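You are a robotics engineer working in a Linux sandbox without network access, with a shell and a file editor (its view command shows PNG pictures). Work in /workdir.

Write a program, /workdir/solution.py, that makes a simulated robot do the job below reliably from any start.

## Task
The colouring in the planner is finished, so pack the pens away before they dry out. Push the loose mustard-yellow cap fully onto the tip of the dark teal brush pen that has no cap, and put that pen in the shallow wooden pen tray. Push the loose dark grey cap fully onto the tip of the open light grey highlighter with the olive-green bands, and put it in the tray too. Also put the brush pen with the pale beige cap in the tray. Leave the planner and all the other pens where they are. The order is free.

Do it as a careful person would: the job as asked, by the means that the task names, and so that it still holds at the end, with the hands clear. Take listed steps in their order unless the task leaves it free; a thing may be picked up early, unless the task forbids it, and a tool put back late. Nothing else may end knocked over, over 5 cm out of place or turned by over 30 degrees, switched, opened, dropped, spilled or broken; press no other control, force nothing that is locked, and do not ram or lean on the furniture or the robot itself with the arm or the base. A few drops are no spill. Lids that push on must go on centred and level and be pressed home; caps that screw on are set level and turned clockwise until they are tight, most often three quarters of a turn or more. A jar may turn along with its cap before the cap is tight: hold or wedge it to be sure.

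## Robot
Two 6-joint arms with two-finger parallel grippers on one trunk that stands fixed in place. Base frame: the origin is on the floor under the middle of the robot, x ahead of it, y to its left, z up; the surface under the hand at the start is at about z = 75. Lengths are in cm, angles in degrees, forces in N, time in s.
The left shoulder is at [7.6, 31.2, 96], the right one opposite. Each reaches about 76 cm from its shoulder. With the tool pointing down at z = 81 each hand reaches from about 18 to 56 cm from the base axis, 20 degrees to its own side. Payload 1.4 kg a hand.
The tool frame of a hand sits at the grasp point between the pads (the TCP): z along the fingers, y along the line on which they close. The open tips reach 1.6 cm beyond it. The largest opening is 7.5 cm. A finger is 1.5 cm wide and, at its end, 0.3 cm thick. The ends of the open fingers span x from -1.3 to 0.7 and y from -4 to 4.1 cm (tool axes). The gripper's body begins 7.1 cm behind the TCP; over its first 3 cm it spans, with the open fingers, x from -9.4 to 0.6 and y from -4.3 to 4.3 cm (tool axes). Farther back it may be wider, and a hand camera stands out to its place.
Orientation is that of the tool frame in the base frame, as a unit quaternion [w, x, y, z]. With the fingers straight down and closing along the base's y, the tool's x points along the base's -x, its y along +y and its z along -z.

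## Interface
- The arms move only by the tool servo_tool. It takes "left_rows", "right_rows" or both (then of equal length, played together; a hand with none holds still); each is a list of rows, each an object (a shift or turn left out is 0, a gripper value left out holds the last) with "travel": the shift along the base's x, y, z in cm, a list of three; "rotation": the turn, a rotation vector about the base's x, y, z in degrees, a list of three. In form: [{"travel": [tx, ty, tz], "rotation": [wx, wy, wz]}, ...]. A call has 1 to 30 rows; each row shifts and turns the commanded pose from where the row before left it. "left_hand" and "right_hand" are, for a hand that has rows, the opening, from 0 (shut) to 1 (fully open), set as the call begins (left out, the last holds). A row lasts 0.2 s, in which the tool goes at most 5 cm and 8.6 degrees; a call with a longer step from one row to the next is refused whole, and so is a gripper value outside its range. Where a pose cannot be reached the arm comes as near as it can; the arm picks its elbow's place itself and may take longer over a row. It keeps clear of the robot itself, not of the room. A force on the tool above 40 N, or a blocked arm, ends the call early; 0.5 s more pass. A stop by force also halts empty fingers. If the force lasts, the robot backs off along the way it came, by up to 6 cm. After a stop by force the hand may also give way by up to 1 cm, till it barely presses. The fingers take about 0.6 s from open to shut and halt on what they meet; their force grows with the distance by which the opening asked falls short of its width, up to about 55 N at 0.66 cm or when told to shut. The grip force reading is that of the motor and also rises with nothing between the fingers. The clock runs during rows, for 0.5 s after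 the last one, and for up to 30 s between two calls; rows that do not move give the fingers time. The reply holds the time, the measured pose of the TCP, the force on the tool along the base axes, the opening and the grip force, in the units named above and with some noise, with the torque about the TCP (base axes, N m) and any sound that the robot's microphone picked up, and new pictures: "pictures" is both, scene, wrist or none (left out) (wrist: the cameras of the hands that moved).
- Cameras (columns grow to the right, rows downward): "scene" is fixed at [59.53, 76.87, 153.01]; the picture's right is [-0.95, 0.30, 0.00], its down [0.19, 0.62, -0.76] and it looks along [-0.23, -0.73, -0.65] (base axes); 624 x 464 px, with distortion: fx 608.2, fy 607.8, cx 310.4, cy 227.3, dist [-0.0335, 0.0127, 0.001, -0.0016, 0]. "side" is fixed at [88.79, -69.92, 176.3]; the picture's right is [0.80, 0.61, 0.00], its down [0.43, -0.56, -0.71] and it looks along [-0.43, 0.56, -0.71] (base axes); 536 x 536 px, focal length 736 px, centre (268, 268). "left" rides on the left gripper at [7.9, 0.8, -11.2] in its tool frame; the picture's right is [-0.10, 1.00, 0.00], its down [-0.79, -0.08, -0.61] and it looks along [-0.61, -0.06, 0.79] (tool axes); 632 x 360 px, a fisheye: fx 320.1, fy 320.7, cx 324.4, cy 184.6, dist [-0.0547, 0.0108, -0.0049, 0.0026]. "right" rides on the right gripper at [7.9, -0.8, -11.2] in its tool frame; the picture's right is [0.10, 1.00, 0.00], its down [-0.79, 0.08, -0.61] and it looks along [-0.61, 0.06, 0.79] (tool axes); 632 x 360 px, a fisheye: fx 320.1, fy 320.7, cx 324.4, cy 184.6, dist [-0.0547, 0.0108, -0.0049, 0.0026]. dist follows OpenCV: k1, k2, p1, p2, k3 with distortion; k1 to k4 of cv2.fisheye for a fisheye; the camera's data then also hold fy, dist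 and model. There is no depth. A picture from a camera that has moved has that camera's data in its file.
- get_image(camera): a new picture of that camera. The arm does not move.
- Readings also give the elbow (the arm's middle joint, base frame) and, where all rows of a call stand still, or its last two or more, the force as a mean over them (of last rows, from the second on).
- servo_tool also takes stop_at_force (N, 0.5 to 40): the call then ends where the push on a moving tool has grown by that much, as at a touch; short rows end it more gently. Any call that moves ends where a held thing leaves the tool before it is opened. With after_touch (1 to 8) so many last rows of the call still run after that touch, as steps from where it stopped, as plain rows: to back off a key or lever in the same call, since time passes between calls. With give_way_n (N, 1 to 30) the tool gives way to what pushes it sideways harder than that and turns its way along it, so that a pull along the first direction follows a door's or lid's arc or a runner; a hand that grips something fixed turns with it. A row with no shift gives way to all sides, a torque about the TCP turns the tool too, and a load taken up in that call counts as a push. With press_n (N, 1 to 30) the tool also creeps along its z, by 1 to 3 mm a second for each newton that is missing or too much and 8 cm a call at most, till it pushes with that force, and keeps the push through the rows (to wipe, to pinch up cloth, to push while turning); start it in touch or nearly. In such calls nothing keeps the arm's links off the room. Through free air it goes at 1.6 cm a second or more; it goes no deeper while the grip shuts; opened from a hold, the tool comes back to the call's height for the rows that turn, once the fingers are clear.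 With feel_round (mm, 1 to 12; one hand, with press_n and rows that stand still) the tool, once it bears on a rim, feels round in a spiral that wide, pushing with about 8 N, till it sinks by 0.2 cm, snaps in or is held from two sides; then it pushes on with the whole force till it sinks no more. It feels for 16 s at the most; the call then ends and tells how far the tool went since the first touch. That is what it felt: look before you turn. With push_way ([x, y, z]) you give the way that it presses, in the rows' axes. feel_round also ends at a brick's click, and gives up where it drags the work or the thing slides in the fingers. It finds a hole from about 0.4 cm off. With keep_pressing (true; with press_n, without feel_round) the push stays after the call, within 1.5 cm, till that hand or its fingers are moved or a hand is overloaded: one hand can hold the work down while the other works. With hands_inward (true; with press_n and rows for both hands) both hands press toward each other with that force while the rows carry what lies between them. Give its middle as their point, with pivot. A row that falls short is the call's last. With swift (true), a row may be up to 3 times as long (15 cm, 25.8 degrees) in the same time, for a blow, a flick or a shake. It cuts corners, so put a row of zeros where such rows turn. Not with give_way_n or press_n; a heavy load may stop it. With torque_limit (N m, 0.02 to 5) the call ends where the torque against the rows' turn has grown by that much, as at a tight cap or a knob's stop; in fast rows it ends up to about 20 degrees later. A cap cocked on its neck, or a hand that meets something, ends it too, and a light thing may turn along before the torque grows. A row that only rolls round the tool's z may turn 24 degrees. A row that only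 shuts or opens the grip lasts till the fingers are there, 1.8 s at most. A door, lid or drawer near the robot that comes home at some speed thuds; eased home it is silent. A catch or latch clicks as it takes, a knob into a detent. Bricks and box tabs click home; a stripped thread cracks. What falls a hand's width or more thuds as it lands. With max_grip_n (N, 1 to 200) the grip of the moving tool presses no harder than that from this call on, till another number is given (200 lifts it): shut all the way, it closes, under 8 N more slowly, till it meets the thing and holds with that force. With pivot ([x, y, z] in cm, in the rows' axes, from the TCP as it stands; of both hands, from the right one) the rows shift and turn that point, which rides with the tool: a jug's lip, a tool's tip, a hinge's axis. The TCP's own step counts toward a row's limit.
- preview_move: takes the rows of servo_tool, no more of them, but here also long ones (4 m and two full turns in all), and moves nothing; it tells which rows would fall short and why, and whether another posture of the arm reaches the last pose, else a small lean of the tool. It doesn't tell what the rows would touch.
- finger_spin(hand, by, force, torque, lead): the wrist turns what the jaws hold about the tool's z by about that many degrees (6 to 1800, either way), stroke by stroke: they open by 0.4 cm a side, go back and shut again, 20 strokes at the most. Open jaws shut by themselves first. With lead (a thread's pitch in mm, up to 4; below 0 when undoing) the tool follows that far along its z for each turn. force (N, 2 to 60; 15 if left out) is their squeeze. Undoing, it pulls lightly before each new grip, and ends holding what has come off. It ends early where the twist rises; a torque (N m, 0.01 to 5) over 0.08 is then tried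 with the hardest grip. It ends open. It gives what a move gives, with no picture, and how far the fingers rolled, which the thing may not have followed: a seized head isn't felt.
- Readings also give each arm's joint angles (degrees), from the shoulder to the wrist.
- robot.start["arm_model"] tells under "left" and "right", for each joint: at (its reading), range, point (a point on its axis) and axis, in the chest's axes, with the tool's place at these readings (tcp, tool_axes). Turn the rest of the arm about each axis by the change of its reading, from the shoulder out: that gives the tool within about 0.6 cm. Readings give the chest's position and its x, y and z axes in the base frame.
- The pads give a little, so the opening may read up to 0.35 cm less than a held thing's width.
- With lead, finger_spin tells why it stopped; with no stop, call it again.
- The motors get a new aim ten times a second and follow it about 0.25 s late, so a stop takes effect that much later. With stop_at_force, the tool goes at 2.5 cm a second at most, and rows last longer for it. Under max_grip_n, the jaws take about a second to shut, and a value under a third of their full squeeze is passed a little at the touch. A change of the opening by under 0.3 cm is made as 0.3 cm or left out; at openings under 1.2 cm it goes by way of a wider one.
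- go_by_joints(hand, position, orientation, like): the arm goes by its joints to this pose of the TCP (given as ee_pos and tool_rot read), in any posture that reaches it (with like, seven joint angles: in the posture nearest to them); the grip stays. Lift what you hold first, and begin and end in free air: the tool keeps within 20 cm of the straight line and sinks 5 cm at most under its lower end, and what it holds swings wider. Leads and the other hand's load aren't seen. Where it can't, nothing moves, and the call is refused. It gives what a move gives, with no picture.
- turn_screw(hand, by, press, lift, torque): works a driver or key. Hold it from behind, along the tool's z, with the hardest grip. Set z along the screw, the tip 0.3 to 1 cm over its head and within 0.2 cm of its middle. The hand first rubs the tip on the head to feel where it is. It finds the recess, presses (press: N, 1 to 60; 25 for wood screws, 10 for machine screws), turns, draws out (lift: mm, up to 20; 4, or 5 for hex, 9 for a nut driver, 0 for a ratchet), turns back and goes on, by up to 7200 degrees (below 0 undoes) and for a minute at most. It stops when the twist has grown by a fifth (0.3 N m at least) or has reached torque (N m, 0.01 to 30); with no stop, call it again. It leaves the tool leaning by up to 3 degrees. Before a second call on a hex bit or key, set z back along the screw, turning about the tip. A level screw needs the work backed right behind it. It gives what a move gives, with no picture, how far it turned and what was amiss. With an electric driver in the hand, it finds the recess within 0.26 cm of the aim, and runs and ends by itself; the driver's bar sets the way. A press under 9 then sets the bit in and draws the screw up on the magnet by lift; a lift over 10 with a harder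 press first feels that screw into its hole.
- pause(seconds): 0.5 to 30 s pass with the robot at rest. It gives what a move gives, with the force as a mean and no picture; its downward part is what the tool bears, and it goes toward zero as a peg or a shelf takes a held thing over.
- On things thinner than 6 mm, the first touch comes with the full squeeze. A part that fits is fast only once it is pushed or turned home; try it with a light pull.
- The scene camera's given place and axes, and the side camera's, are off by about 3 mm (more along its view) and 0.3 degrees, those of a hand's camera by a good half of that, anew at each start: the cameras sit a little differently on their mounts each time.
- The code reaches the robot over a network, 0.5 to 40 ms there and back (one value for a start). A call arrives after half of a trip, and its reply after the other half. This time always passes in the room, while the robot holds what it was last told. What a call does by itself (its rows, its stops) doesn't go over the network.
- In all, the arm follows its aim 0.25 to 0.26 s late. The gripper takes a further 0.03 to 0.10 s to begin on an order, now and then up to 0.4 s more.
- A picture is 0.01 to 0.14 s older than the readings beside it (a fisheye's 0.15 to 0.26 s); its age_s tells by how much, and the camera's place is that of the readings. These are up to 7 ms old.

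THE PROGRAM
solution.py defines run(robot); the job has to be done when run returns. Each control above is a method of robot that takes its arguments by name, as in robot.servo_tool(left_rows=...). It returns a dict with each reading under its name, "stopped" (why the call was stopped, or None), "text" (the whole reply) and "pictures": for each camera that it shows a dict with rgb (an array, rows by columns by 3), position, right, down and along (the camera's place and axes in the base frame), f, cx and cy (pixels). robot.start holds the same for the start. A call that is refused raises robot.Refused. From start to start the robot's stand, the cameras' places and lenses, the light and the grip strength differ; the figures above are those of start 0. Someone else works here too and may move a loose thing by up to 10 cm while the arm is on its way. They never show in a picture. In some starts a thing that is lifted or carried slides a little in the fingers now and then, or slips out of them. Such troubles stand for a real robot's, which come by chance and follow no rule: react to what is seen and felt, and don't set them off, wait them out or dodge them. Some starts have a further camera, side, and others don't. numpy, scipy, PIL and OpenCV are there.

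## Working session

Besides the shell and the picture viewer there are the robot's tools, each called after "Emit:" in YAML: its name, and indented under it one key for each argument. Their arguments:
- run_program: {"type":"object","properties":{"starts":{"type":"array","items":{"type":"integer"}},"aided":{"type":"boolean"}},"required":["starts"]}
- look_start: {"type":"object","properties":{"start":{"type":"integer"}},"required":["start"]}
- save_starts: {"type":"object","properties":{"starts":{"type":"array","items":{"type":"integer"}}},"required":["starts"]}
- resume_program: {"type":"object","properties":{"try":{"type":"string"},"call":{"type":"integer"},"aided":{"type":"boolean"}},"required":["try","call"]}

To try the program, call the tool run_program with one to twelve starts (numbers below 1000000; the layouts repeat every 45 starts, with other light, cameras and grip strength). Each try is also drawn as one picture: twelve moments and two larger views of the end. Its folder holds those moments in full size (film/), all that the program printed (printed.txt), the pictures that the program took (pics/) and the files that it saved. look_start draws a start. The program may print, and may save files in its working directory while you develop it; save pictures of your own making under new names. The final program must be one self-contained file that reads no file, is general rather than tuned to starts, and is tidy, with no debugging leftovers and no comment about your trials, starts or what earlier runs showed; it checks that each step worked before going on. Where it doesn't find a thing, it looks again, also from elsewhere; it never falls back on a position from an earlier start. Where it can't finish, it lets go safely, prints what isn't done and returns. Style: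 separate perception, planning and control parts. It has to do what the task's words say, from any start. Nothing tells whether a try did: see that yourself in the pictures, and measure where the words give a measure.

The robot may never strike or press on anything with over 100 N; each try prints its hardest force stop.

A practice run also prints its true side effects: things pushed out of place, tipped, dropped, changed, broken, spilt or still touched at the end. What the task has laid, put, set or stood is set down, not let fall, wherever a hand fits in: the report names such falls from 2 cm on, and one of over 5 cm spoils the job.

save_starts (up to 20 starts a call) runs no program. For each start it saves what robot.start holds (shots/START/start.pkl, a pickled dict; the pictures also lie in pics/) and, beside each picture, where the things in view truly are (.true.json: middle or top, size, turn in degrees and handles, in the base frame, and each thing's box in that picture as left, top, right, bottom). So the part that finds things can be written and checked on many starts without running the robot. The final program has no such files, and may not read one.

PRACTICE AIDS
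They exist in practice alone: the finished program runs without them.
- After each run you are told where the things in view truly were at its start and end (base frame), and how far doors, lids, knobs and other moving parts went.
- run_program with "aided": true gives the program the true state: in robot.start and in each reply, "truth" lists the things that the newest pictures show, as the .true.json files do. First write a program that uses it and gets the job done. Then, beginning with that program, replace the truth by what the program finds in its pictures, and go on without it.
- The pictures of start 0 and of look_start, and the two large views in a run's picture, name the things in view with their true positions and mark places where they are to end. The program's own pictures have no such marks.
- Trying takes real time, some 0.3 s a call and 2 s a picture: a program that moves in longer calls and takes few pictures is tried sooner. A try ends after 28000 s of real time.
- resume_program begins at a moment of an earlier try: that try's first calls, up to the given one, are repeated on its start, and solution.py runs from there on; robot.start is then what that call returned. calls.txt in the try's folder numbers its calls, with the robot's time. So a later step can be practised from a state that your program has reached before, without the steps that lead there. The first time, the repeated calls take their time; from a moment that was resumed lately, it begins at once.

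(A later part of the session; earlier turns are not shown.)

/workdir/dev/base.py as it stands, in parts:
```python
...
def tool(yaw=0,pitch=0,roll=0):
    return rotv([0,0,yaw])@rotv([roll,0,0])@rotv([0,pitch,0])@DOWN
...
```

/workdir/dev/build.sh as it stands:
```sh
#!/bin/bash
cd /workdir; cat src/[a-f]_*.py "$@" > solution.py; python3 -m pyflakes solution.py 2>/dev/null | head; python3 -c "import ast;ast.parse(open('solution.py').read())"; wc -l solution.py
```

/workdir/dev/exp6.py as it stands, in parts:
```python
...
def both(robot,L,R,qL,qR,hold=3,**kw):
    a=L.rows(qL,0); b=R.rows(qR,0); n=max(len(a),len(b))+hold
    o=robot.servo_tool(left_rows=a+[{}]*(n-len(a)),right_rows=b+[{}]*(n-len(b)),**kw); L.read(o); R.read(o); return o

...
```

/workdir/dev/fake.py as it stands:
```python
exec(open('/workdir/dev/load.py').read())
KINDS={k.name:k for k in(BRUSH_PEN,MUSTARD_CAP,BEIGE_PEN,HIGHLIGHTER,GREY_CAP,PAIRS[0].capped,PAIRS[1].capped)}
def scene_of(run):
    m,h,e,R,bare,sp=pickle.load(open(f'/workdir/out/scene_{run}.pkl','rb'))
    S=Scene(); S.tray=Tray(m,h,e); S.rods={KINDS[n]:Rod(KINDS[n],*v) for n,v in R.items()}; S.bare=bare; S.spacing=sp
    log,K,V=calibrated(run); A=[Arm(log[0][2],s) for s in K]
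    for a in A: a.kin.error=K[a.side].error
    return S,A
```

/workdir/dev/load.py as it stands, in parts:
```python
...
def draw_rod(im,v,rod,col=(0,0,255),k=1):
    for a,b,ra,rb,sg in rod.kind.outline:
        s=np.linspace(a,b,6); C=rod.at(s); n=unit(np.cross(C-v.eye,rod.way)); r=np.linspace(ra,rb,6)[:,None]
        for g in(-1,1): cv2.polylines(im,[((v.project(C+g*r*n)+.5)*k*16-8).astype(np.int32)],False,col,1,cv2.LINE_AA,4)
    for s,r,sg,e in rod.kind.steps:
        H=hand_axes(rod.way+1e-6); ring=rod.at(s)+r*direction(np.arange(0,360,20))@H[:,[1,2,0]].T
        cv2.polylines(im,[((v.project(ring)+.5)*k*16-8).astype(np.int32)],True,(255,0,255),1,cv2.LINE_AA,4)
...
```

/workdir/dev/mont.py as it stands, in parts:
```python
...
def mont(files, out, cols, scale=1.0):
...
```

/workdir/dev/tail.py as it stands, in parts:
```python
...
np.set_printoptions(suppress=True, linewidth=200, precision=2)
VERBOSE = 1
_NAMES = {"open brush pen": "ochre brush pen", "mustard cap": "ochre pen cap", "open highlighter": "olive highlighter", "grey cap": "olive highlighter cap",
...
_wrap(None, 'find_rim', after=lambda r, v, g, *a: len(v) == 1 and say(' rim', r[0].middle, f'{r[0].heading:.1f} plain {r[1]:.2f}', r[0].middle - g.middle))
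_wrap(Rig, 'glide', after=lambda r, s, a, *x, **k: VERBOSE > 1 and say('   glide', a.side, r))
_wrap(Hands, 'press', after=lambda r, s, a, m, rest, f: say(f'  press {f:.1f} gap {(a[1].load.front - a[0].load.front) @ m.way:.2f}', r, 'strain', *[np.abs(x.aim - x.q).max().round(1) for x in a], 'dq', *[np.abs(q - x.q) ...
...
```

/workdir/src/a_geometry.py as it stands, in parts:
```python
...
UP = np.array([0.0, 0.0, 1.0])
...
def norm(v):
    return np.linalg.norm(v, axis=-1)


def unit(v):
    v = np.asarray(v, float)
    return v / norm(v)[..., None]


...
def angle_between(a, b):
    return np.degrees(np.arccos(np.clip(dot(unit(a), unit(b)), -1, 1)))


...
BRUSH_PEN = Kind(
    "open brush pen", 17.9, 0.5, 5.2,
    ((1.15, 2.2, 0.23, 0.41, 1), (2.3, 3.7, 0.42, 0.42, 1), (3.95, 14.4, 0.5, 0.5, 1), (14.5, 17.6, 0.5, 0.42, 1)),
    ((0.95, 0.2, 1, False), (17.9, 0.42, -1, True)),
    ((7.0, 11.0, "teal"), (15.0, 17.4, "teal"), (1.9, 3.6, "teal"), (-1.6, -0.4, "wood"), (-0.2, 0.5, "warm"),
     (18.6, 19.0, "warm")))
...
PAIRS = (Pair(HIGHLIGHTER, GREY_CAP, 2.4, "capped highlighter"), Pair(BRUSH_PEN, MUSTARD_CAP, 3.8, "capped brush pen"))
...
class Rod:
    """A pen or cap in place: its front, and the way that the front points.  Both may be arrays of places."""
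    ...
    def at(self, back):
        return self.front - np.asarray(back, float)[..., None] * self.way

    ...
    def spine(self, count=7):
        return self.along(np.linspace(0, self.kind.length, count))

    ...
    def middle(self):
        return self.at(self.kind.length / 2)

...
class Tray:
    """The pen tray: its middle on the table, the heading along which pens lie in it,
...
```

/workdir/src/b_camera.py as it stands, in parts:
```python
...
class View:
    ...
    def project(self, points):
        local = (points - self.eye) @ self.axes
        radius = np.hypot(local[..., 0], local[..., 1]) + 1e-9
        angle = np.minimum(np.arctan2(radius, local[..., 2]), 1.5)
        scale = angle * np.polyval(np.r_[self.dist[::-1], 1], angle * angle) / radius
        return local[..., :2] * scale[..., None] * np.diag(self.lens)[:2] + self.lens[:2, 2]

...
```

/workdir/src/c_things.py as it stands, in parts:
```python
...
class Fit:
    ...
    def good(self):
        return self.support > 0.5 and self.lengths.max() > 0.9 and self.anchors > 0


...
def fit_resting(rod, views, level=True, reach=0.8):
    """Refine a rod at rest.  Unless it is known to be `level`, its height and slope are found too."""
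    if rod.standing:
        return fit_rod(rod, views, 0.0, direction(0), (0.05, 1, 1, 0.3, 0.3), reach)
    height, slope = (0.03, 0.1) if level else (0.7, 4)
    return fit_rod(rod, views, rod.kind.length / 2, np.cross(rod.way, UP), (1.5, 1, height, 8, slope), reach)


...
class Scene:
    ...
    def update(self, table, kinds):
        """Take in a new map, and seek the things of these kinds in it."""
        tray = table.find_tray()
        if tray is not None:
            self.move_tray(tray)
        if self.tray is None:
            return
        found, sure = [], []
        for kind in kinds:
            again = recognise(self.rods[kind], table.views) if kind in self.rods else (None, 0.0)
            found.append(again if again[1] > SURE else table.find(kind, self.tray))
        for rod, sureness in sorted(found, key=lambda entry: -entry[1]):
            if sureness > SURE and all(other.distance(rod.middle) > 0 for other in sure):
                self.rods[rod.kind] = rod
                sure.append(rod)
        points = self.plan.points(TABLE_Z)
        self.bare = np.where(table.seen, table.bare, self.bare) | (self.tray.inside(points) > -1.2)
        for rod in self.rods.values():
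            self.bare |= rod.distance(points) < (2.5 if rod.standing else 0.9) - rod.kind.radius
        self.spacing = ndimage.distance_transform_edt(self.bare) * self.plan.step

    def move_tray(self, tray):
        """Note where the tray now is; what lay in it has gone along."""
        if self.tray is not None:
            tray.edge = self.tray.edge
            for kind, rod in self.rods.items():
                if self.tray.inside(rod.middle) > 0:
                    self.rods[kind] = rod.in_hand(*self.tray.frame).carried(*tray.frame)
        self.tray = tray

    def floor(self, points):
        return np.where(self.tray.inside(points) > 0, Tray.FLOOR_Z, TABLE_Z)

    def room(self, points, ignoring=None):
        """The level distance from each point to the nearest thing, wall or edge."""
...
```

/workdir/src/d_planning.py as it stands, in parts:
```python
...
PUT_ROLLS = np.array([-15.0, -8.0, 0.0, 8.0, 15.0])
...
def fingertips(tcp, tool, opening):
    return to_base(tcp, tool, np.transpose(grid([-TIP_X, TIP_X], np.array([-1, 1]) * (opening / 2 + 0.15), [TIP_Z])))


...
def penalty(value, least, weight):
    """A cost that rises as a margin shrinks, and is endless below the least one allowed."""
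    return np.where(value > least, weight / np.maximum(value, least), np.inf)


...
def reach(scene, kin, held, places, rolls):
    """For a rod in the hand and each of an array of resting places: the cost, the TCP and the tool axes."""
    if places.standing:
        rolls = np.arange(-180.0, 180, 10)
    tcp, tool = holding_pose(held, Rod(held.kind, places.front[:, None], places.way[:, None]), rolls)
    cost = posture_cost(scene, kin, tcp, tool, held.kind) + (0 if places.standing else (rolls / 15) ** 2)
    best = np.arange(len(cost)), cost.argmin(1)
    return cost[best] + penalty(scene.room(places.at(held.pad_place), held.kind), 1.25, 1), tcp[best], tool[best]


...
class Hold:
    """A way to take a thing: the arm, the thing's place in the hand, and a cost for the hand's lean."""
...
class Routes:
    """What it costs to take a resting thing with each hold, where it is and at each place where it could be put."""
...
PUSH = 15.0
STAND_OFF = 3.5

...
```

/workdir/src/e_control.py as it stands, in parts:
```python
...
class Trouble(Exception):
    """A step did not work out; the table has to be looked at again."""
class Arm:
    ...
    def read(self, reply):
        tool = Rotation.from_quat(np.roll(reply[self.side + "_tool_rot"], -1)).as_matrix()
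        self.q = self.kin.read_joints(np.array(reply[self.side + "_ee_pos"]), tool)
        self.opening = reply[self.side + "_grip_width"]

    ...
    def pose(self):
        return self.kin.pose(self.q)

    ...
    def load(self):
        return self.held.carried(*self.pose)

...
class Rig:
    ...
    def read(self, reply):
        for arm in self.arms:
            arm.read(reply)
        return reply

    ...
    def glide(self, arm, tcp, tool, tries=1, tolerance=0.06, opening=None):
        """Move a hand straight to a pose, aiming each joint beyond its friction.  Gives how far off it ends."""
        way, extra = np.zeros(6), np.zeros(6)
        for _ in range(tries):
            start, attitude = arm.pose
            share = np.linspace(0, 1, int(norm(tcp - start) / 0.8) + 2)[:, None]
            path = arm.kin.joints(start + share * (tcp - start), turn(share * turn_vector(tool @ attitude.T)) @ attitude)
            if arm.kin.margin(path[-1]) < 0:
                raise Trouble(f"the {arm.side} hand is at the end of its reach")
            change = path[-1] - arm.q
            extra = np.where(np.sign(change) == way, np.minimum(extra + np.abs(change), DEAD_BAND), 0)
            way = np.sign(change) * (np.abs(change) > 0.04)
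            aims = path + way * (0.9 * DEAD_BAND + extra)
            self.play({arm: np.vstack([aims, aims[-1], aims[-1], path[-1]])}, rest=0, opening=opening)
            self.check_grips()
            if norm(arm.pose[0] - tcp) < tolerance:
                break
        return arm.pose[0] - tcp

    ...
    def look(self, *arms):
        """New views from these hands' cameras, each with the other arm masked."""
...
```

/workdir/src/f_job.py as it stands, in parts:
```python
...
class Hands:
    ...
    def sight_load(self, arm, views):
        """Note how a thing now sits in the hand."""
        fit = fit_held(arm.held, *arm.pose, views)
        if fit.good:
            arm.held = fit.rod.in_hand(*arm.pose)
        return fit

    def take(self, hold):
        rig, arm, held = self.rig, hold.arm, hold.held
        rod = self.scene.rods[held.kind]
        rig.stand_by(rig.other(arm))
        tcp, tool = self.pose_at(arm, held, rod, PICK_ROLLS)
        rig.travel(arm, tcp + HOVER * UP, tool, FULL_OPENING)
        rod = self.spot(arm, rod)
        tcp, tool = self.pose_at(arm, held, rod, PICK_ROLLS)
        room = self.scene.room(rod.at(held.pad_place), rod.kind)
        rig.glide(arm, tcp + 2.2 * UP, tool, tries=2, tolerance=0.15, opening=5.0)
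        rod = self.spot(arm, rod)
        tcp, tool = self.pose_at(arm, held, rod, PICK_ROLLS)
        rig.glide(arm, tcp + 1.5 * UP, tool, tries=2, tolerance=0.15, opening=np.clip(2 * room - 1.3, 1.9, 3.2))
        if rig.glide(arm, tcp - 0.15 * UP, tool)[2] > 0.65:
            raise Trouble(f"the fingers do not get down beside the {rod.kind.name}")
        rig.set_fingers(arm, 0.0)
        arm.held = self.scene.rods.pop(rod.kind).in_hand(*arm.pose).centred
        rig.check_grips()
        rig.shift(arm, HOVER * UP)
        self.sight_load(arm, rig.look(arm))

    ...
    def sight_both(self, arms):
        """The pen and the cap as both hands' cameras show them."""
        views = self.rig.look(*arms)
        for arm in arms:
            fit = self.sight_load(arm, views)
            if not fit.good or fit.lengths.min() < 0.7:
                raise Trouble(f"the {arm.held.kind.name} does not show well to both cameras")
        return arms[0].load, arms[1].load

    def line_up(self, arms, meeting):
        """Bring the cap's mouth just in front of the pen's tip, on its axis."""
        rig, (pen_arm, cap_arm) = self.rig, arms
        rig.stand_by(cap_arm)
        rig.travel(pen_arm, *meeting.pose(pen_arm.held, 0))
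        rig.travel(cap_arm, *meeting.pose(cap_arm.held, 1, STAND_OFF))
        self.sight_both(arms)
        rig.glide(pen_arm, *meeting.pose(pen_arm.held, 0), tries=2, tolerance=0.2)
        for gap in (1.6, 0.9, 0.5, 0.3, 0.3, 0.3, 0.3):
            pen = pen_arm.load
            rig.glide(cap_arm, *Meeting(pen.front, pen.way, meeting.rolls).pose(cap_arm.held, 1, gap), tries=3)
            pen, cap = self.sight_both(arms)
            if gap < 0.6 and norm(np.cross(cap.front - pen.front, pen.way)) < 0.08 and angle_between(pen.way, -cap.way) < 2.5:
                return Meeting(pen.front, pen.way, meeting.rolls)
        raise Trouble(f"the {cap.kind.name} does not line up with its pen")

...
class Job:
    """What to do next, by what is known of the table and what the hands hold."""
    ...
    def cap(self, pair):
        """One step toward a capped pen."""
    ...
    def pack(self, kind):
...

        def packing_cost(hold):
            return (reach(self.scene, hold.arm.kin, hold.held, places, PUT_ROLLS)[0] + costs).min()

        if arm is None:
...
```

Emit:
run_program:
  starts: [0]
  aided: true

```text
start 0: the program ran to its end; ended at 1051 s after 421 calls; force stops 0; side effects: pen sand is still touched; picture: runs/012_start0/film.png
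truly, at the start (base frame, cm): ochre brush pen middle [54.0, 21.0, 75.5], turned -90.0 degrees; pen tray top [38.0, 0.0, 75.5], turned -90.0 degrees; olive highlighter middle [38.8, -23.0, 75.5], turned -90.0 degrees; sand brush pen middle [62.4, 16.0, 75.5], turned -114.0 degrees; brick brush pen middle [37.5, -1.7, 76.0], turned -90.0 degrees; mist brush pen middle [37.7, 0.3, 76.0], turned -90.0 degrees; cocoa brush pen middle [37.6, 2.4, 76.0], turned -90.0 degrees; pen tray middle [38.0, 0.0, 75.8], turned -90.0 degrees; sky brush pen middle [37.5, 4.4, 76.0], turned -90.0 degrees; plum brush pen middle [37.7, 6.5, 76.0], turned -90.0 degrees; coral brush pen middle [37.6, 8.5, 76.0], turned -90.0 degrees; brick pen cap middle [45.0, -1.7, 76.1], turned -90.0 degrees; mist pen cap middle [45.2, 0.3, 76.1], turned -90.0 degrees; moss brush pen middle [37.5, 10.6, 76.0], turned -90.0 degrees; cocoa pen cap middle [45.1, 2.4, 76.1], turned -90.0 degrees; swatch card middle [56.0, 45.0, 75.0], its own corners [[51.6, 49.7, 75.0], [53.1, 39.3, 75.0], [60.4, 40.3, 75.0], [58.9, 50.7, 75.0]], 100% lying open
truly, at the end (base frame, cm): ochre brush pen middle [49.4, 26.0, 75.5], turned 171.0 degrees; pen tray top [38.0, 0.0, 75.5], turned -90.0 degrees; olive highlighter middle [38.3, -6.4, 76.1], turned -89.0 degrees; sand brush pen middle [62.5, 16.1, 79.8], turned -114.0 degrees; sand pen cap middle [69.4, 13.1, 79.9], turned -114.0 degrees; binder clip lever middle [65.1, 8.1, 76.5], turned to 32.9 degrees (shut 0.0, open 67.0); wire binder clip middle [64.8, 9.2, 75.2], turned 107.0 degrees; moss pen cap middle [45.0, 10.6, 76.1], turned -90.0 degrees; olive highlighter cap middle [36.2, -38.1, 76.8], turned -89.0 degrees; coral pen cap middle [45.1, 8.5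, 76.1], turned -90.0 degrees; planner cover middle [67.6, 1.8, 75.7], turned to 177.9 degrees (shut 0.0, open 180.0); left calendar page middle [67.7, 1.6, 76.2], its own corners [[55.9, 4.6, 76.4], [60.3, -8.4, 75.9], [79.7, -1.6, 75.9], [74.9, 11.4, 76.4]], 100% lying open; plum pen cap middle [45.2, 6.5, 76.1], turned -90.0 degrees; sky pen cap middle [45.0, 4.4, 76.1], turned -90.0 degrees; cocoa pen cap middle [45.1, 2.4, 76.1], turned -90.0 degrees; mist pen cap middle [45.2, 0.3, 76.1], turned -90.0 degrees
truly, parts that move: label printer's power key slides from 0 (shut) to 2 (open) mm: -0 at the start, -0 to -0 on the way, -0 at the end; ink pad lid turns from 0 (shut) to 175 (open) degrees: -0 at the start, -0 to -0 on the way, -0 at the end; binder clip lever turns from 0 (shut) to 67 (open) degrees: 32.9 at the start, 32.9 to 32.9 on the way, 32.9 at the end; planner cover turns from 0 (shut) to 180 (open) degrees: 177.9 at the start, 177.9 to 177.9 on the way, 177.9 at the end
Trouble: the grey cap does not show well to both cameras.
Trouble: the grey cap does not show well to both cameras.
Trouble: the grey cap does not show well to both cameras.
Trouble: the grey cap does not show well to both cameras.
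Trouble: the grey cap does not show well to both cameras.
Trouble: the grey cap does not show well to both cameras.
Trouble: the fingers do not get down beside the mustard cap.
Trouble: the open brush pen cannot be reached.
Trouble: the open brush pen cannot be reached.
Trouble: the open brush pen cannot be reached.
Trouble: the open brush pen cannot be reached.
Trouble: the open brush pen cannot be reached.
[421 t1051] Traceback (most recent call last):
  File "solution.py", line 1757, in run
    try: _run(REC)
         ~~~~^^^^^
  File "solution.py", line 1695, in run
    job.work()
    ~~~~~~~~^^
  File "solution.py", line 1689, in work
    self.persist(lambda: self.scene.packed(BEIGE_PEN), lambda: self.pack(BEIGE_PEN))
    ~~~~~~~~~~~~^^^^^^^^^^^^^^^^^^^^^^^^^^^^^^^^^^^^^^^^^^^^^^^^^^^^^^^^^^^^^^^^^^^^
  File "solution.py", line 1677, in persist
    step()
    ~~~~^^
  File "solution.py", line 1689, in <lambda>
    self.persist(lambda: self.scene.packed(BEIGE_PEN), lambda: self.pack(BEIGE_PEN))
                                                               ~~~~~~~~~^^^^^^^^^^^
  File "solution.py", line 1728, in g
    r = f(*a, **k)
  File "solution.py", line 1651, in pack
    elif np.isfinite(packing_cost(arm)):
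                     ~~~~~~~~~~~~^^^^^
  File "solution.py", line 1647, in packing_cost
    return (reach(self.scene, hold.arm.kin, hold.held, places, PUT_ROLLS)[0] + costs).min()
                              ^^^^^^^^
AttributeError: 'Arm' object has no attribute 'arm'. Did you mean: 'aim'?

[421 t1051] end cpu 90
```

```bash
cd /workdir; cut -c1-250 runs/012_start0/notes.txt | head -42
```

```text
[30 t75] calibrated 1165
[30 t75] survey Tray(middle=array([37.89,  0.2 ]), heading=np.float64(-0.1166119483744461), edge=np.float64(-2.2000000000000353)) 
      open highlighter mid [ 38.6  -22.9   75.59] hd 179.6 rise -0.1 
      mustard cap mid [42.73 28.25 75.59] hd 0.4 rise -0.3 
      beige-capped pen mid [63.26 15.8  75.62] hd -24.1 rise 0.2 
      grey cap mid [ 44.72 -30.98  76.84] hd -39.3 rise -89.7 
      open brush pen mid [54.26 21.14 75.56] hd -0.3 rise -0.1
[30 t75] TAKE open highlighter right back 5.0 way [1. 0. 0.]
[32 t99]  spot open highlighter mid [ 38.75 -22.99  75.59] hd 179.3 rise -0.1 sure 1.00 moved [ 0.15 -0.09  0.  ] T (array([ 38.8, -23. ,  75.5]), -90.0, 90)
[35 t103]  spot open highlighter mid [ 38.78 -22.91  75.6 ] hd 179.4 rise -0.2 sure 1.00 moved [0.04 0.08 0.01] T (array([ 38.8, -23. ,  75.5]), -90.0, 90)
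[40 t112]  load open highlighter mid [ 38.44 -22.77  79.66] hd 179.0 rise 0.9 sup 1.00 [1.8] 3 in hand [0.   0.07 1.13] 5.06 [ 1.    0.01 -0.03] T (array([ 38.5, -22.9,  79.6]), -90.0, 90)
[40 t112]  width 0.99
[40 t112] PUT right open highlighter mid [38.   -6.   76.05] hd 180.0 rise 0.0
[42 t115]  load open highlighter mid [37.77 -6.03 80.58] hd -179.8 rise -0.2 sup 1.00 [1.8] 3 in hand [0.   0.06 1.09] 5.09 [ 1.    0.01 -0.03] T (array([37.9, -6.2, 80.5]), -89.0, 91)
[42 t115]  rim [37.99  0.1 ] -0.6 plain 0.16 [ 0.1 -0.1]
[45 t120]  load open highlighter mid [37.87 -6.1  78.27] hd 179.4 rise 0.2 sup 1.00 [1.8] 3 in hand [0.   0.06 1.1 ] 5.09 [ 1.    0.01 -0.03] T (array([37.9, -6.2, 78.1]), -90.0, 91)
[45 t120]  rim [38.09  0.1 ] -0.1 plain 0.08 [ 0.1 -0. ]
[53 t133]  spot open highlighter mid [38.28 -5.99 76.06] hd -179.5 rise -0.0 sure 1.00 moved [0.08 0.11 0.01] T (array([38.3, -6.2, 76.1]), -89.0, 90)
[53 t133] TAKE grey cap right back 2.6 way [0.64 0.   0.77]
[55 t138]  spot grey cap mid [ 44.86 -31.38  76.82] hd -51.2 rise -89.6 sure 0.69 moved [ 0.15 -0.4  -0.02] T (array([ 45. , -30.9,  76.8]), -90.0, 0)
[58 t144]  spot grey cap mid [ 45.06 -30.76  76.86] hd -62.4 rise -89.6 sure 0.80 moved [0.2  0.62 0.04] T (array([ 45. , -30.9,  76.8]), -90.0, 0)
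[64 t154]  load grey cap mid [ 44.69 -30.61  81.05] hd -109.3 rise -89.7 sup 1.00 [1.] 1 in hand [0.06 0.11 0.95] 2.46 [0.65 0.01 0.76] T (array([ 44.7, -30.7,  81. ]), -104.0, 0)
[64 t154]  width 0.99
[64 t154] TAKE open highlighter left back 5.0 way [ 0.98  0.   -0.21]
[67 t166]  spot open highlighter mid [38.16 -6.13 76.07] hd -179.5 rise -0.1 sure 0.98 moved [-0.12 -0.14  0.01] T (array([38.3, -6.2, 76.1]), -89.0, 90)
[70 t170]  spot open highlighter mid [38.18 -6.11 76.09] hd -179.5 rise -0.1 sure 0.98 moved [0.03 0.02 0.01] T (array([38.3, -6.2, 76.1]), -89.0, 90)
[76 t180]  load open highlighter mid [38.26 -5.89 80.01] hd -179.4 rise -0.1 sup 1.00 [1.8] 3 in hand [0.06 0.02 1.29] 5.03 [ 0.98  0.   -0.21] T (array([38.3, -6. , 80. ]), -89.0, 90)
[76 t180]  width 0.96
[76 t180] MEET left [37. -9. 82.] 165.0 0.26 [50. 30.]
[80 t195]  load open highlighter mid [ 42.86 -10.71  80.89] hd 164.3 rise 15.0 sup 1.00 [1.8 1.8] 4 in hand [ 0.1  -0.04  1.39] 5.12 [ 0.97  0.01 -0.24] T (array([ 43. , -10.8,  80.9]), -97.0, 75)
[80 t195]  load grey cap mid [31.71 -7.98 83.34] hd -14.8 rise -15.8 sup 1.00 [0.  0.8] 1 in hand [0.06 0.11 0.95] 2.46 [0.65 0.01 0.76] T (array([31.8, -8.4, 83.4]), -20.0, 74)
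[80 t195] TROUBLE the grey cap does not show well to both cameras
[81 t197] survey Tray(middle=array([38.09,  0.1 ]), heading=np.float64(-0.1166119483744461), edge=np.float64(-2.2000000000000353)) 
      mustard cap mid [42.73 28.25 75.59] hd 0.4 rise -0.3 
      beige-capped pen mid [63.26 15.8  75.62] hd -24.1 rise 0.2 
      open brush pen mid [54.26 21.14 75.56] hd -0.3 rise -0.1
[81 t197] MEET left [37. -9. 82.] 165.0 0.26 [50. 30.]
[87 t219]  load open highlighter mid [ 42.77 -10.62  80.5 ] hd 165.1 rise 14.9 sup 1.00 [1.8 1.8] 4 in hand [ 0.1  -0.08  1.39] 5.11 [ 0.97  0.02 -0.24] T (array([ 42.9, -10.7,  80.4]), -97.0, 75)
[87 t219]  load grey cap mid [31.84 -7.8  83.61] hd -15.2 rise -15.8 sup 1.00 [0.  0.8] 1 in hand [0.06 0.11 0.95] 2.46 [0.65 0.01 0.76] T (array([31.9, -8.2, 83.7]), -20.0, 74)
[87 t219] TROUBLE the grey cap does not show well to both cameras
[88 t220] survey Tray(middle=array([38.09,  0.1 ]), heading=np.float64(-0.1166119483744461), edge=np.float64(-2.2000000000000353)) 
      mustard cap mid [42.73 28.25 75.59] hd 0.4 rise -0.3 
```

```bash
cd /workdir; cat > dev/replay.py <<'EOF'
exec(open('/workdir/dev/fake.py').read())
class Stub:
    Refused=RuntimeError
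    def __init__(s,start): s.start=start
    def servo_tool(s,**k): return s.reply
_cache={}
def load_run(run):
    if run not in _cache:
        _cache.clear(); d=glob.glob(f'/workdir/runs/{run}*')[0]
        _cache[run]=pickle.load(open(d+'/log.pkl','rb')),pickle.load(open(d+'/states.pkl','rb'))
    return _cache[run]
def job_at(run,n):
    log,states=load_run(run); st=pickle.loads([s for s in states if s[0]<=n][-1][2])
    stub=Stub(log[0][2]); J=Job(stub); stub.reply=log[n][2]; J.rig.read(stub.reply); S=J.scene
    for a,e,aim,h in zip(J.rig.arms,st['err'],st['aim'],st['held']):
        a.kin.error=e; a.aim=aim; a.held=h and Rod(KINDS[h[0]],h[1],h[2])
    if st['tray']: S.tray=Tray(*st['tray'])
    S.rods={KINDS[k]:Rod(KINDS[k],*v) for k,v in st['rods'].items()}
    S.bare=np.unpackbits(st['bare'])[:S.bare.size].reshape(S.bare.shape)>0; S.spacing=ndimage.distance_transform_edt(S.bare)*S.plan.step
    J.capped={p for p,c in zip(PAIRS,st['capped']) if c}
    arms=[a for a in J.rig.arms if a.side in stub.reply.get('pictures',{})]
    J.rig.check_grips=lambda:None
    return J,(J.rig.look(*arms) if arms else [])
def show(v,rods=(),k=1,centre=None,size=None,mask=True):
    im=v.rgb[...,::-1].copy()
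    if mask: im[...,2]=np.where(v.clear>0,im[...,2],np.minimum(im[...,2].astype(int)+50,255))
    im=cv2.resize(im,None,fx=k,fy=k,interpolation=cv2.INTER_CUBIC)
    for r in rods: draw_rod(im,v,r,(0,255,0),k)
    if centre is not None:
        c=(v.project(centre)*k).astype(int); im=np.pad(im,((size[1],size[1]),(size[0],size[0]),(0,0)))
        im=im[c[1]+size[1]//2:c[1]+size[1]*3//2,c[0]+size[0]//2:c[0]+size[0]*3//2]
    return np.ascontiguousarray(im)
EOF
cat > dev/v1.py <<'EOF'
exec(open('dev/replay.py').read())
ims=[]
for n in map(int,sys.argv[2:]):
    J,V=job_at(sys.argv[1],n); ims+=[show(v,[a.load for a in J.rig.arms if a.held]) for v in V]
mont(ims,'out/a.png',2)
EOF
python3 dev/v1.py 012 42 64 80; grep -n -A12 "TAKE mustard" runs/012_start0/notes.txt | cut -c1-220 | head -60
```

```text
87:[142 t367] TAKE mustard cap left back 4.0 way [-1. -0. -0.]
88-[145 t379]  spot mustard cap mid [42.83 28.17 75.58] hd -0.5 rise -0.4 sure 0.95 moved [ 0.09 -0.08 -0.01] T (array([42.6, 28. , 75.6]), -90.0, 91)
89-[148 t383]  spot mustard cap mid [42.88 28.31 75.57] hd -0.3 rise -0.4 sure 1.00 moved [ 0.05  0.14 -0.01] T (array([42.6, 28. , 75.6]), -90.0, 91)
90-[154 t393]  load mustard cap mid [42.88 28.19 79.79] hd -0.1 rise -0.5 sup 0.00 [0.] 0 in hand [0.   0.   1.09] 4.01 [-1. -0.  0.] T (array([42.6, 28. , 79.8]), -90.0, 90)
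91-[154 t393]  width 1.17
92-[154 t393] PUT left mustard cap mid [34.   18.   75.61] hd -20.0 rise 0.0
93-[156 t397]  load mustard cap mid [34.2  18.01 79.78] hd -19.6 rise -0.5 sup 0.00 [0.] 1 in hand [0.   0.   1.09] 4.01 [-1. -0.  0.] T (array([34. , 17.9, 79.9]), -109.0, 91)
94-[159 t401]  load mustard cap mid [33.97 17.97 77.91] hd -19.9 rise -0.1 sup 0.00 [0.] 1 in hand [0.   0.   1.09] 4.01 [-1. -0.  0.] T (array([33.8, 17.8, 78. ]), -110.0, 91)
95-[167 t415]  spot mustard cap mid [33.99 17.9  75.6 ] hd -19.3 rise -0.0 sure 1.00 moved [-0.01 -0.1  -0.01] T (array([33.9, 17.7, 75.6]), -110.0, 91)
96-[167 t415] TAKE open brush pen left back 12.6 way [-0.98 -0.    0.21]
97-[169 t422]  spot open brush pen mid [54.28 21.31 75.53] hd -0.2 rise -0.2 sure 0.99 moved [ 0.02  0.16 -0.02] T (array([54. , 21. , 75.5]), -90.0, 90)
98-[172 t427]  spot open brush pen mid [54.3  21.13 75.54] hd -0.4 rise -0.2 sure 0.99 moved [ 0.02 -0.17  0.  ] T (array([54. , 21. , 75.5]), -90.0, 90)
99-[178 t437]  load open brush pen mid [54.1  21.   79.37] hd -0.6 rise -0.5 sup 1.00 [3.8] 1 in hand [0.09 0.01 1.42] 12.47 [-0.98 -0.    0.21] T (array([53.9, 21. , 79.3]), -90.0, 90)
--
105:[191 t460] TAKE mustard cap right back 4.0 way [1. 0. 0.]
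106-[194 t475]  spot mustard cap mid [33.85 17.93 75.59] hd -20.1 rise -0.0 sure 1.00 moved [-0.14  0.03 -0.01] T (array([33.9, 17.7, 75.6]), -110.0, 91)
107-[197 t480]  spot mustard cap mid [33.91 17.9  75.58] hd -20.5 rise 0.0 sure 1.00 moved [ 0.06 -0.03 -0.01] T (array([33.9, 17.7, 75.6]), -110.0, 91)
108-[200 t485] TROUBLE the fingers do not get down beside the mustard cap
109-[233 t570] survey Tray(middle=array([37.94,  0.32]), heading=np.float64(-0.2785629088557565), edge=np.float64(-2.2000000000000353)) 
110-      beige-capped pen mid [63.52 16.   75.59] hd -23.4 rise 0.1 
111-      open highlighter mid [38.16 -6.22 76.19] hd -179.7 rise -0.2 
112-      grey cap mid [ 35.79 -38.04  76.88] hd -0.3 rise -89.9 
113-      open brush pen mid [49.23 26.39 76.18] hd -98.1 rise -2.1 
114-      mustard cap mid [33.92 17.88 75.62] hd -20.0 rise 2.2
115:[233 t570] TAKE mustard cap left back 4.0 way [-1. -0. -0.]
116-[236 t584]  spot mustard cap mid [33.97 17.88 75.62] hd -19.4 rise 2.2 sure 1.00 moved [ 0.05 -0.   -0.  ] T (array([33.9, 17.7, 75.6]), -110.0, 91)
117-[239 t589]  spot mustard cap mid [34.04 17.89 75.61] hd -18.9 rise 2.2 sure 0.93 moved [ 0.07  0.01 -0.01] T (array([33.9, 17.7, 75.6]), -110.0, 91)
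118-[245 t598]  load mustard cap mid [33.97 17.96 79.89] hd -18.4 rise 2.5 sup 0.00 [0.] 0 in hand [0.   0.   1.07] 4.33 [-1. -0.  0.] T (array([33.9, 17.7, 79.8]), -109.0, 91)
119-[245 t598]  width 1.17
120-[245 t598] PUT left mustard cap mid [36.   26.   75.61] hd -100.0 rise 0.0
121-[247 t604]  load mustard cap mid [35.93 25.97 79.82] hd -99.4 rise 0.1 sup 0.00 [0.] 0 in hand [0.   0.   1.07] 4.33 [-1. -0.  0.] T (array([35.6, 25.6, 79.8]), 170.0, 89)
122-[250 t608]  load mustard cap mid [35.76 25.96 77.84] hd -99.8 rise 0.2 sup 0.00 [0.] 1 in hand [0.   0.   1.07] 4.33 [-1. -0.  0.] T (array([35.5, 25.6, 77.8]), 170.0, 89)
123-[258 t622]  spot mustard cap mid [35.73 25.96 75.6 ] hd -100.6 rise -0.0 sure 1.00 moved [-0.27 -0.04 -0.01] T (array([35.5, 25.7, 75.6]), 170.0, 91)
124-[258 t622] TROUBLE the open brush pen cannot be reached
125-[287 t697] survey Tray(middle=array([37.89,  0.3 ]), heading=np.float64(-0.19142332171469723), edge=np.float64(-2.2000000000000353)) 
126-      beige-capped pen mid [63.58 15.88 75.43] hd -23.9 rise 0.0 
127-      open highlighter mid [38.13 -6.21 76.09] hd -179.1 rise 0.2 
```

View /workdir/out/a.png

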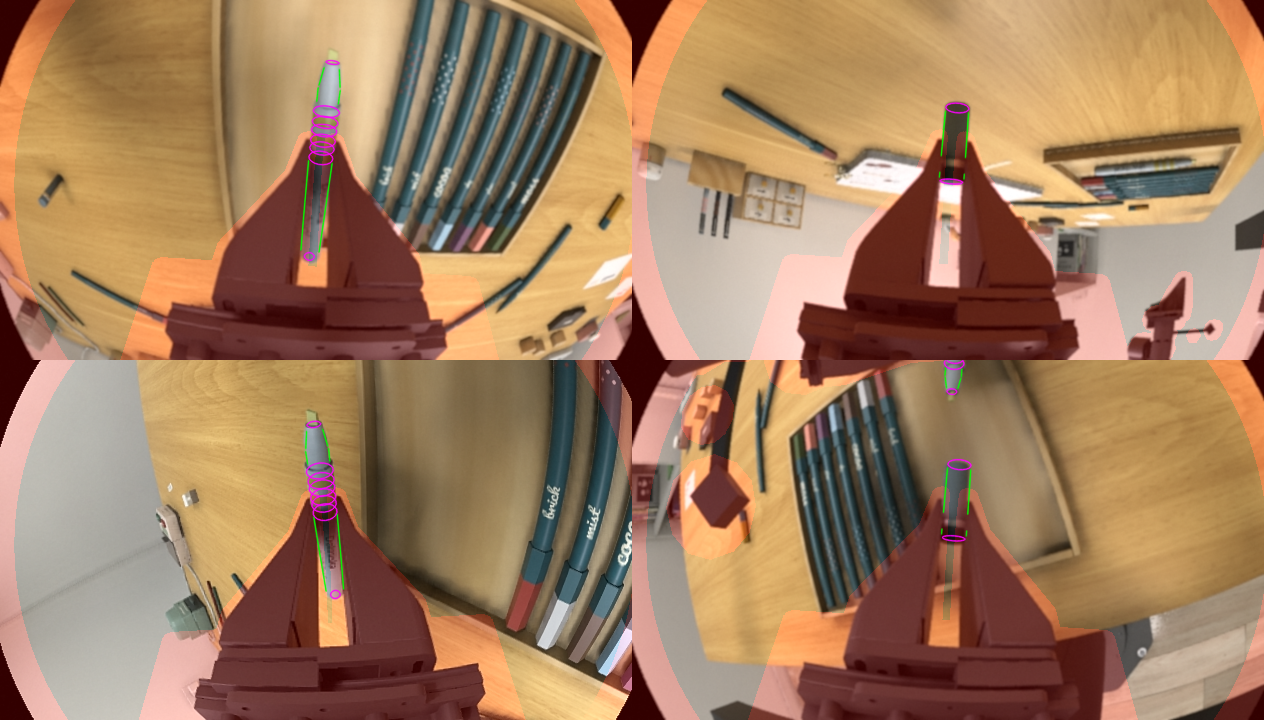

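```bash
cd /workdir; sed -n 100,104p runs/012_start0/notes.txt | cut -c1-200; cat > dev/t22.py <<'EOF'
exec(open('dev/replay.py').read())
log,_=load_run('012')
for n in range(194,201):
    J,V=job_at('012',n); a=J.rig.arms[1]; print(n,a.pose[0],a.q,fingertips(*a.pose,a.opening)[:,2],log[n][2]['right_contact_force'],a.opening)
J,V=job_at('012',258); R=Routes(J.scene,J.rig.arms,J.scene.rods[BRUSH_PEN]); print(R.now, J.scene.room(J.scene.rods[BRUSH_PEN].spine(9),BRUSH_PEN))
print([a.kin.error for a in J.rig.arms])
EOF
python3 dev/t22.py
```

```text
[178 t437]  width 0.88
[178 t437] PUT left open brush pen mid [50.  26.  75.5] hd -100.0 rise 0.0
[180 t443]  load open brush pen mid [50.24 25.62 80.18] hd -99.5 rise -0.3 sup 0.94 [3.4] 1 in hand [ 0.09 -0.01  1.4 ] 12.69 [-0.98  0.    0.21] T (array([50.1, 25.5, 80.2]), 171.0, 90)
[183 t447]  load open brush pen mid [49.92 25.81 77.51] hd -99.9 rise 0.1 sup 0.94 [3.4] 1 in hand [0.09 0.   1.4 ] 12.75 [-0.98  0.    0.21] T (array([49.7, 26. , 77.5]), 170.0, 89)
[191 t460]  spot open brush pen mid [49.59 26.04 75.48] hd -99.8 rise -0.1 sure 1.00 moved [-0.41  0.04 -0.02] T (array([49.4, 26. , 75.5]), 171.0, 90)
194 [32.48 18.15 81.53] [ 64.91  59.05  54.32  55.77  85.98 -90.58] [80.69 79.29 80.68 79.28] [-3.1, -5.6, 0.1] 7.49
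195 [32.48 18.23 79.38] [ 65.03  60.61  56.35  52.02  86.14 -89.99] [78.32 77.35 78.32 77.35] [-1.3, -3.4, 0.7] 4.99
196 [32.54 18.3  78.93] [ 65.13  61.89  54.86  52.72  86.51 -89.83] [77.84 76.93 77.85 76.93] [1.1, 3.0, -1.1] 4.99
197 [32.55 18.29 78.92] [ 65.12  61.91  54.85  52.72  86.52 -89.73] [77.84 76.92 77.84 76.92] [1.4, 2.2, 0.4] 4.99
198 [32.49 18.29 78.51] [ 65.11  62.08  55.44  51.88  86.29 -89.49] [77.28 76.66 77.27 76.66] [-1.2, -3.5, -1.2] 3.2
199 [32.53 18.26 78.35] [ 65.07  62.22  55.54  51.63  86.3  -89.4 ] [77.12 76.5  77.11 76.5 ] [2.7, 7.7, -1.1] 3.2
200 [32.61 18.39 77.19] [ 65.12  63.21  56.45  49.36  86.46 -89.34] [75.97 75.33 75.97 75.33] [-3.2, -5.7, 0.5] 3.2
[inf inf inf inf inf inf inf inf inf inf inf inf inf inf inf inf inf inf inf inf inf inf inf inf inf inf inf inf inf inf inf inf inf inf inf inf inf inf inf inf inf inf inf inf inf inf inf inf inf
 inf inf inf inf inf inf inf inf inf inf inf] [3.68 1.7  1.   0.89 1.   0.89 1.   1.   1.  ]
[array([ 0.47,  0.41, -0.2 , -2.39,  1.05, -6.02, -0.7 , -0.17,  0.04,  0.16, -0.94, -0.23,  0.01,  0.02]), array([ 0.15,  0.17,  0.02, -0.09,  1.82, -4.73,  0.05,  0.78, -0.06, -0.04, -1.01, -0.04,  0.17, -0.05])]
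```

```bash
cd /workdir; python3 - <<'EOF'
p='/workdir/src/c_things.py'; s=open(p).read()
s=s.replace('''                self.rods[rod.kind] = rod
                sure.append(rod)''','''                self.rods[rod.kind] = self.settled(rod, table.views)
                sure.append(rod)''')
s=s.replace("(2.5 if rod.standing else 0.9) - rod.kind.radius","(3.0 if rod.standing else 0.85)")
s=s.replace('''    def move_tray(self''','''    def settled(self, rod, views):
        """The rod refitted as lying level, unless something props it up."""
        inside, height = self.tray.inside(rod.spine()), self.floor(rod.middle) + rod.kind.radius
        if rod.standing or rod.middle[2] > height + 0.75 or (inside.min() < -0.2 and inside.max() > -Tray.WALL):
            return rod
        return fit_resting(Rod(rod.kind, np.r_[rod.front[:2], height], unit(rod.way * [1, 1, 0])), views).rod

    def move_tray(self''')
open(p,'w').write(s)
p='/workdir/src/d_planning.py'; s=open(p).read()
s=s.replace('''    return cost[best] + penalty(scene.room(places.at(held.pad_place), held.kind), 1.25, 1), tcp[best], tool[best]''',
'''    room = np.maximum(scene.room(places.at(held.pad_place), held.kind), 0.2)
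    return cost[best] + 1 / room + 10 * np.maximum(1.3 - room, 0), tcp[best], tool[best]''')
s=s.replace("STAND_OFF = 3.5","STAND_OFF = 2.5")
open(p,'w').write(s)
p='/workdir/src/e_control.py'; s=open(p).read()
s=s.replace("np.vstack([aims, aims[-1], aims[-1], path[-1]])","np.vstack([aims, *[aims[-1]] * 3, path[-1]])")
open(p,'w').write(s)
p='/workdir/src/f_job.py'; s=open(p).read()
s=s.replace("rig.glide(arm, tcp - 0.15 * UP, tool)[2]","rig.glide(arm, tcp - 0.15 * UP, tool, tries=3, tolerance=0.22)[2]")
s=s.replace('''        """The pen and the cap as both hands' cameras show them."""
        views = self.rig.look(*arms)
        for arm in arms:
            fit = self.sight_load(arm, views)
            if not fit.good or fit.lengths.min() < 0.7:
                raise Trouble(f"the {arm.held.kind.name} does not show well to both cameras")
        return arms[0].load, arms[1].load
''','''        """The pen and the cap as the hands' cameras show them, and whether each shows to both."""
        views = self.rig.look(*arms)
        fits = [self.sight_load(arm, views) for arm in arms]
        return arms[0].load, arms[1].load, all(fit.good and fit.lengths.min() > 0.5 for fit in fits)
''')
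s=s.replace('''            pen, cap = self.sight_both(arms)
            if gap < 0.6 and norm(np.cross(cap.front - pen.front, pen.way)) < 0.08 and angle_between(pen.way, -cap.way) < 2.5:''','''            pen, cap, plain = self.sight_both(arms)
            aligned = norm(np.cross(cap.front - pen.front, pen.way)) < 0.08 and angle_between(pen.way, -cap.way) < 2.5
            if plain and aligned and gap < 0.6:''')
s=s.replace('''        def packing_cost(hold):
            return (reach(self.scene, hold.arm.kin, hold.held, places, PUT_ROLLS)[0] + costs).min()
''','''        def packing_cost(hold):
            return (reach(self.scene, hold.arm.kin, hold.held, places, PUT_ROLLS)[0] + costs).min()
''').replace("packing_cost(arm))","packing_cost(Hold(arm, arm.held, 0)))")
open(p,'w').write(s)
p='/workdir/src/c_things.py'; s=open(p).read()
s=s.replace("self.lengths.max() > 0.9","self.lengths.max() > 0.7")
open(p,'w').write(s)
EOF
sed -i 's/^VERBOSE = 1/VERBOSE = 2/' dev/tail.py; sed -i "s/say('   glide', a.side, r)/say('   glide', a.side, r, k.get('tries',1))/" dev/tail.py; dev/build.sh dev/tail.py
```

```text
1767 solution.py
```

Emit:
run_program:
  starts: [0]
  aided: true

```text
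start 0: the program ran to its end; ended at 1407 s after 628 calls; force stops 0; side effects: none; picture: runs/013_start0/film.png
truly, at the start (base frame, cm): ochre brush pen middle [54.0, 21.0, 75.5], turned -90.0 degrees; pen tray top [38.0, 0.0, 75.5], turned -90.0 degrees; olive highlighter middle [38.8, -23.0, 75.5], turned -90.0 degrees; sand brush pen middle [62.4, 16.0, 75.5], turned -114.0 degrees; brick brush pen middle [37.5, -1.7, 76.0], turned -90.0 degrees; mist brush pen middle [37.7, 0.3, 76.0], turned -90.0 degrees; cocoa brush pen middle [37.6, 2.4, 76.0], turned -90.0 degrees; pen tray middle [38.0, 0.0, 75.8], turned -90.0 degrees; sky brush pen middle [37.5, 4.4, 76.0], turned -90.0 degrees; plum brush pen middle [37.7, 6.5, 76.0], turned -90.0 degrees; coral brush pen middle [37.6, 8.5, 76.0], turned -90.0 degrees; brick pen cap middle [45.0, -1.7, 76.1], turned -90.0 degrees; mist pen cap middle [45.2, 0.3, 76.1], turned -90.0 degrees; moss brush pen middle [37.5, 10.6, 76.0], turned -90.0 degrees; cocoa pen cap middle [45.1, 2.4, 76.1], turned -90.0 degrees; swatch card middle [56.0, 45.0, 75.0], its own corners [[51.6, 49.7, 75.0], [53.1, 39.3, 75.0], [60.4, 40.3, 75.0], [58.9, 50.7, 75.0]], 100% lying open
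truly, at the end (base frame, cm): ochre brush pen middle [33.6, 33.9, 75.5], turned -170.0 degrees; pen tray top [38.0, 0.0, 75.5], turned -90.0 degrees; olive highlighter middle [46.6, 35.0, 75.6], turned -128.0 degrees; sand brush pen middle [37.6, -7.2, 76.0], turned -90.0 degrees; olive highlighter cap middle [37.9, -38.1, 76.8], turned 133.0 degrees; ochre pen cap middle [33.8, 17.8, 75.6], turned -110.0 degrees; eraser middle [53.0, -52.0, 75.6], turned -70.0 degrees; swatch card middle [56.0, 45.0, 75.0], its own corners [[51.6, 49.7, 75.0], [53.1, 39.3, 75.0], [60.4, 40.3, 75.0], [58.9, 50.7, 75.0]], 100% lying open; moss brush pen middle [37.5, 10.6, 76.0], turned -90.0 degrees; coral brush pen middle [37.6, 8.5, 76.0], turned -90.0 degrees; moss pen cap middle [45.0, 10.6, 76.1], turned -90.0 degrees; plum brush pen middle [37.7, 6.5, 76.0], turned -90.0 degrees; coral pen cap middle [45.1, 8.5, 76.1], turned -90.0 degrees; misspelt label middle [54.5, -69.0, 75.0], turned -66.0 degrees; rose brush pen middle [66.7, -31.7, 75.5], turned 154.0 degrees; sand pen cap middle [45.1, -7.2, 76.1], turned -90.0 degrees
truly, parts that move: label printer's power key slides from 0 (shut) to 2 (open) mm: -0 at the start, -0 to -0 on the way, -0 at the end; ink pad lid turns from 0 (shut) to 175 (open) degrees: -0 at the start, -0 to -0 on the way, -0 at the end; binder clip lever turns from 0 (shut) to 67 (open) degrees: 32.9 at the start, 32.9 to 32.9 on the way, 32.9 at the end; planner cover turns from 0 (shut) to 180 (open) degrees: 177.9 at the start, 177.9 to 177.9 on the way, 177.9 at the end
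Trouble: the grey cap does not line up with its pen.
Trouble: the grey cap does not line up with its pen.
Trouble: the grey cap does not line up with its pen.
Trouble: the grey cap does not line up with its pen.
Trouble: the grey cap does not line up with its pen.
Trouble: the grey cap does not line up with its pen.
Trouble: the open highlighter does not go down.
Trouble: the fingers do not get down beside the mustard cap.
Trouble: the fingers do not get down beside the mustard cap.
Trouble: the fingers do not get down beside the mustard cap.
Trouble: the fingers do not get down beside the mustard cap.
Trouble: the fingers do not get down beside the mustard cap.
[628 t1407] end cpu 80
```

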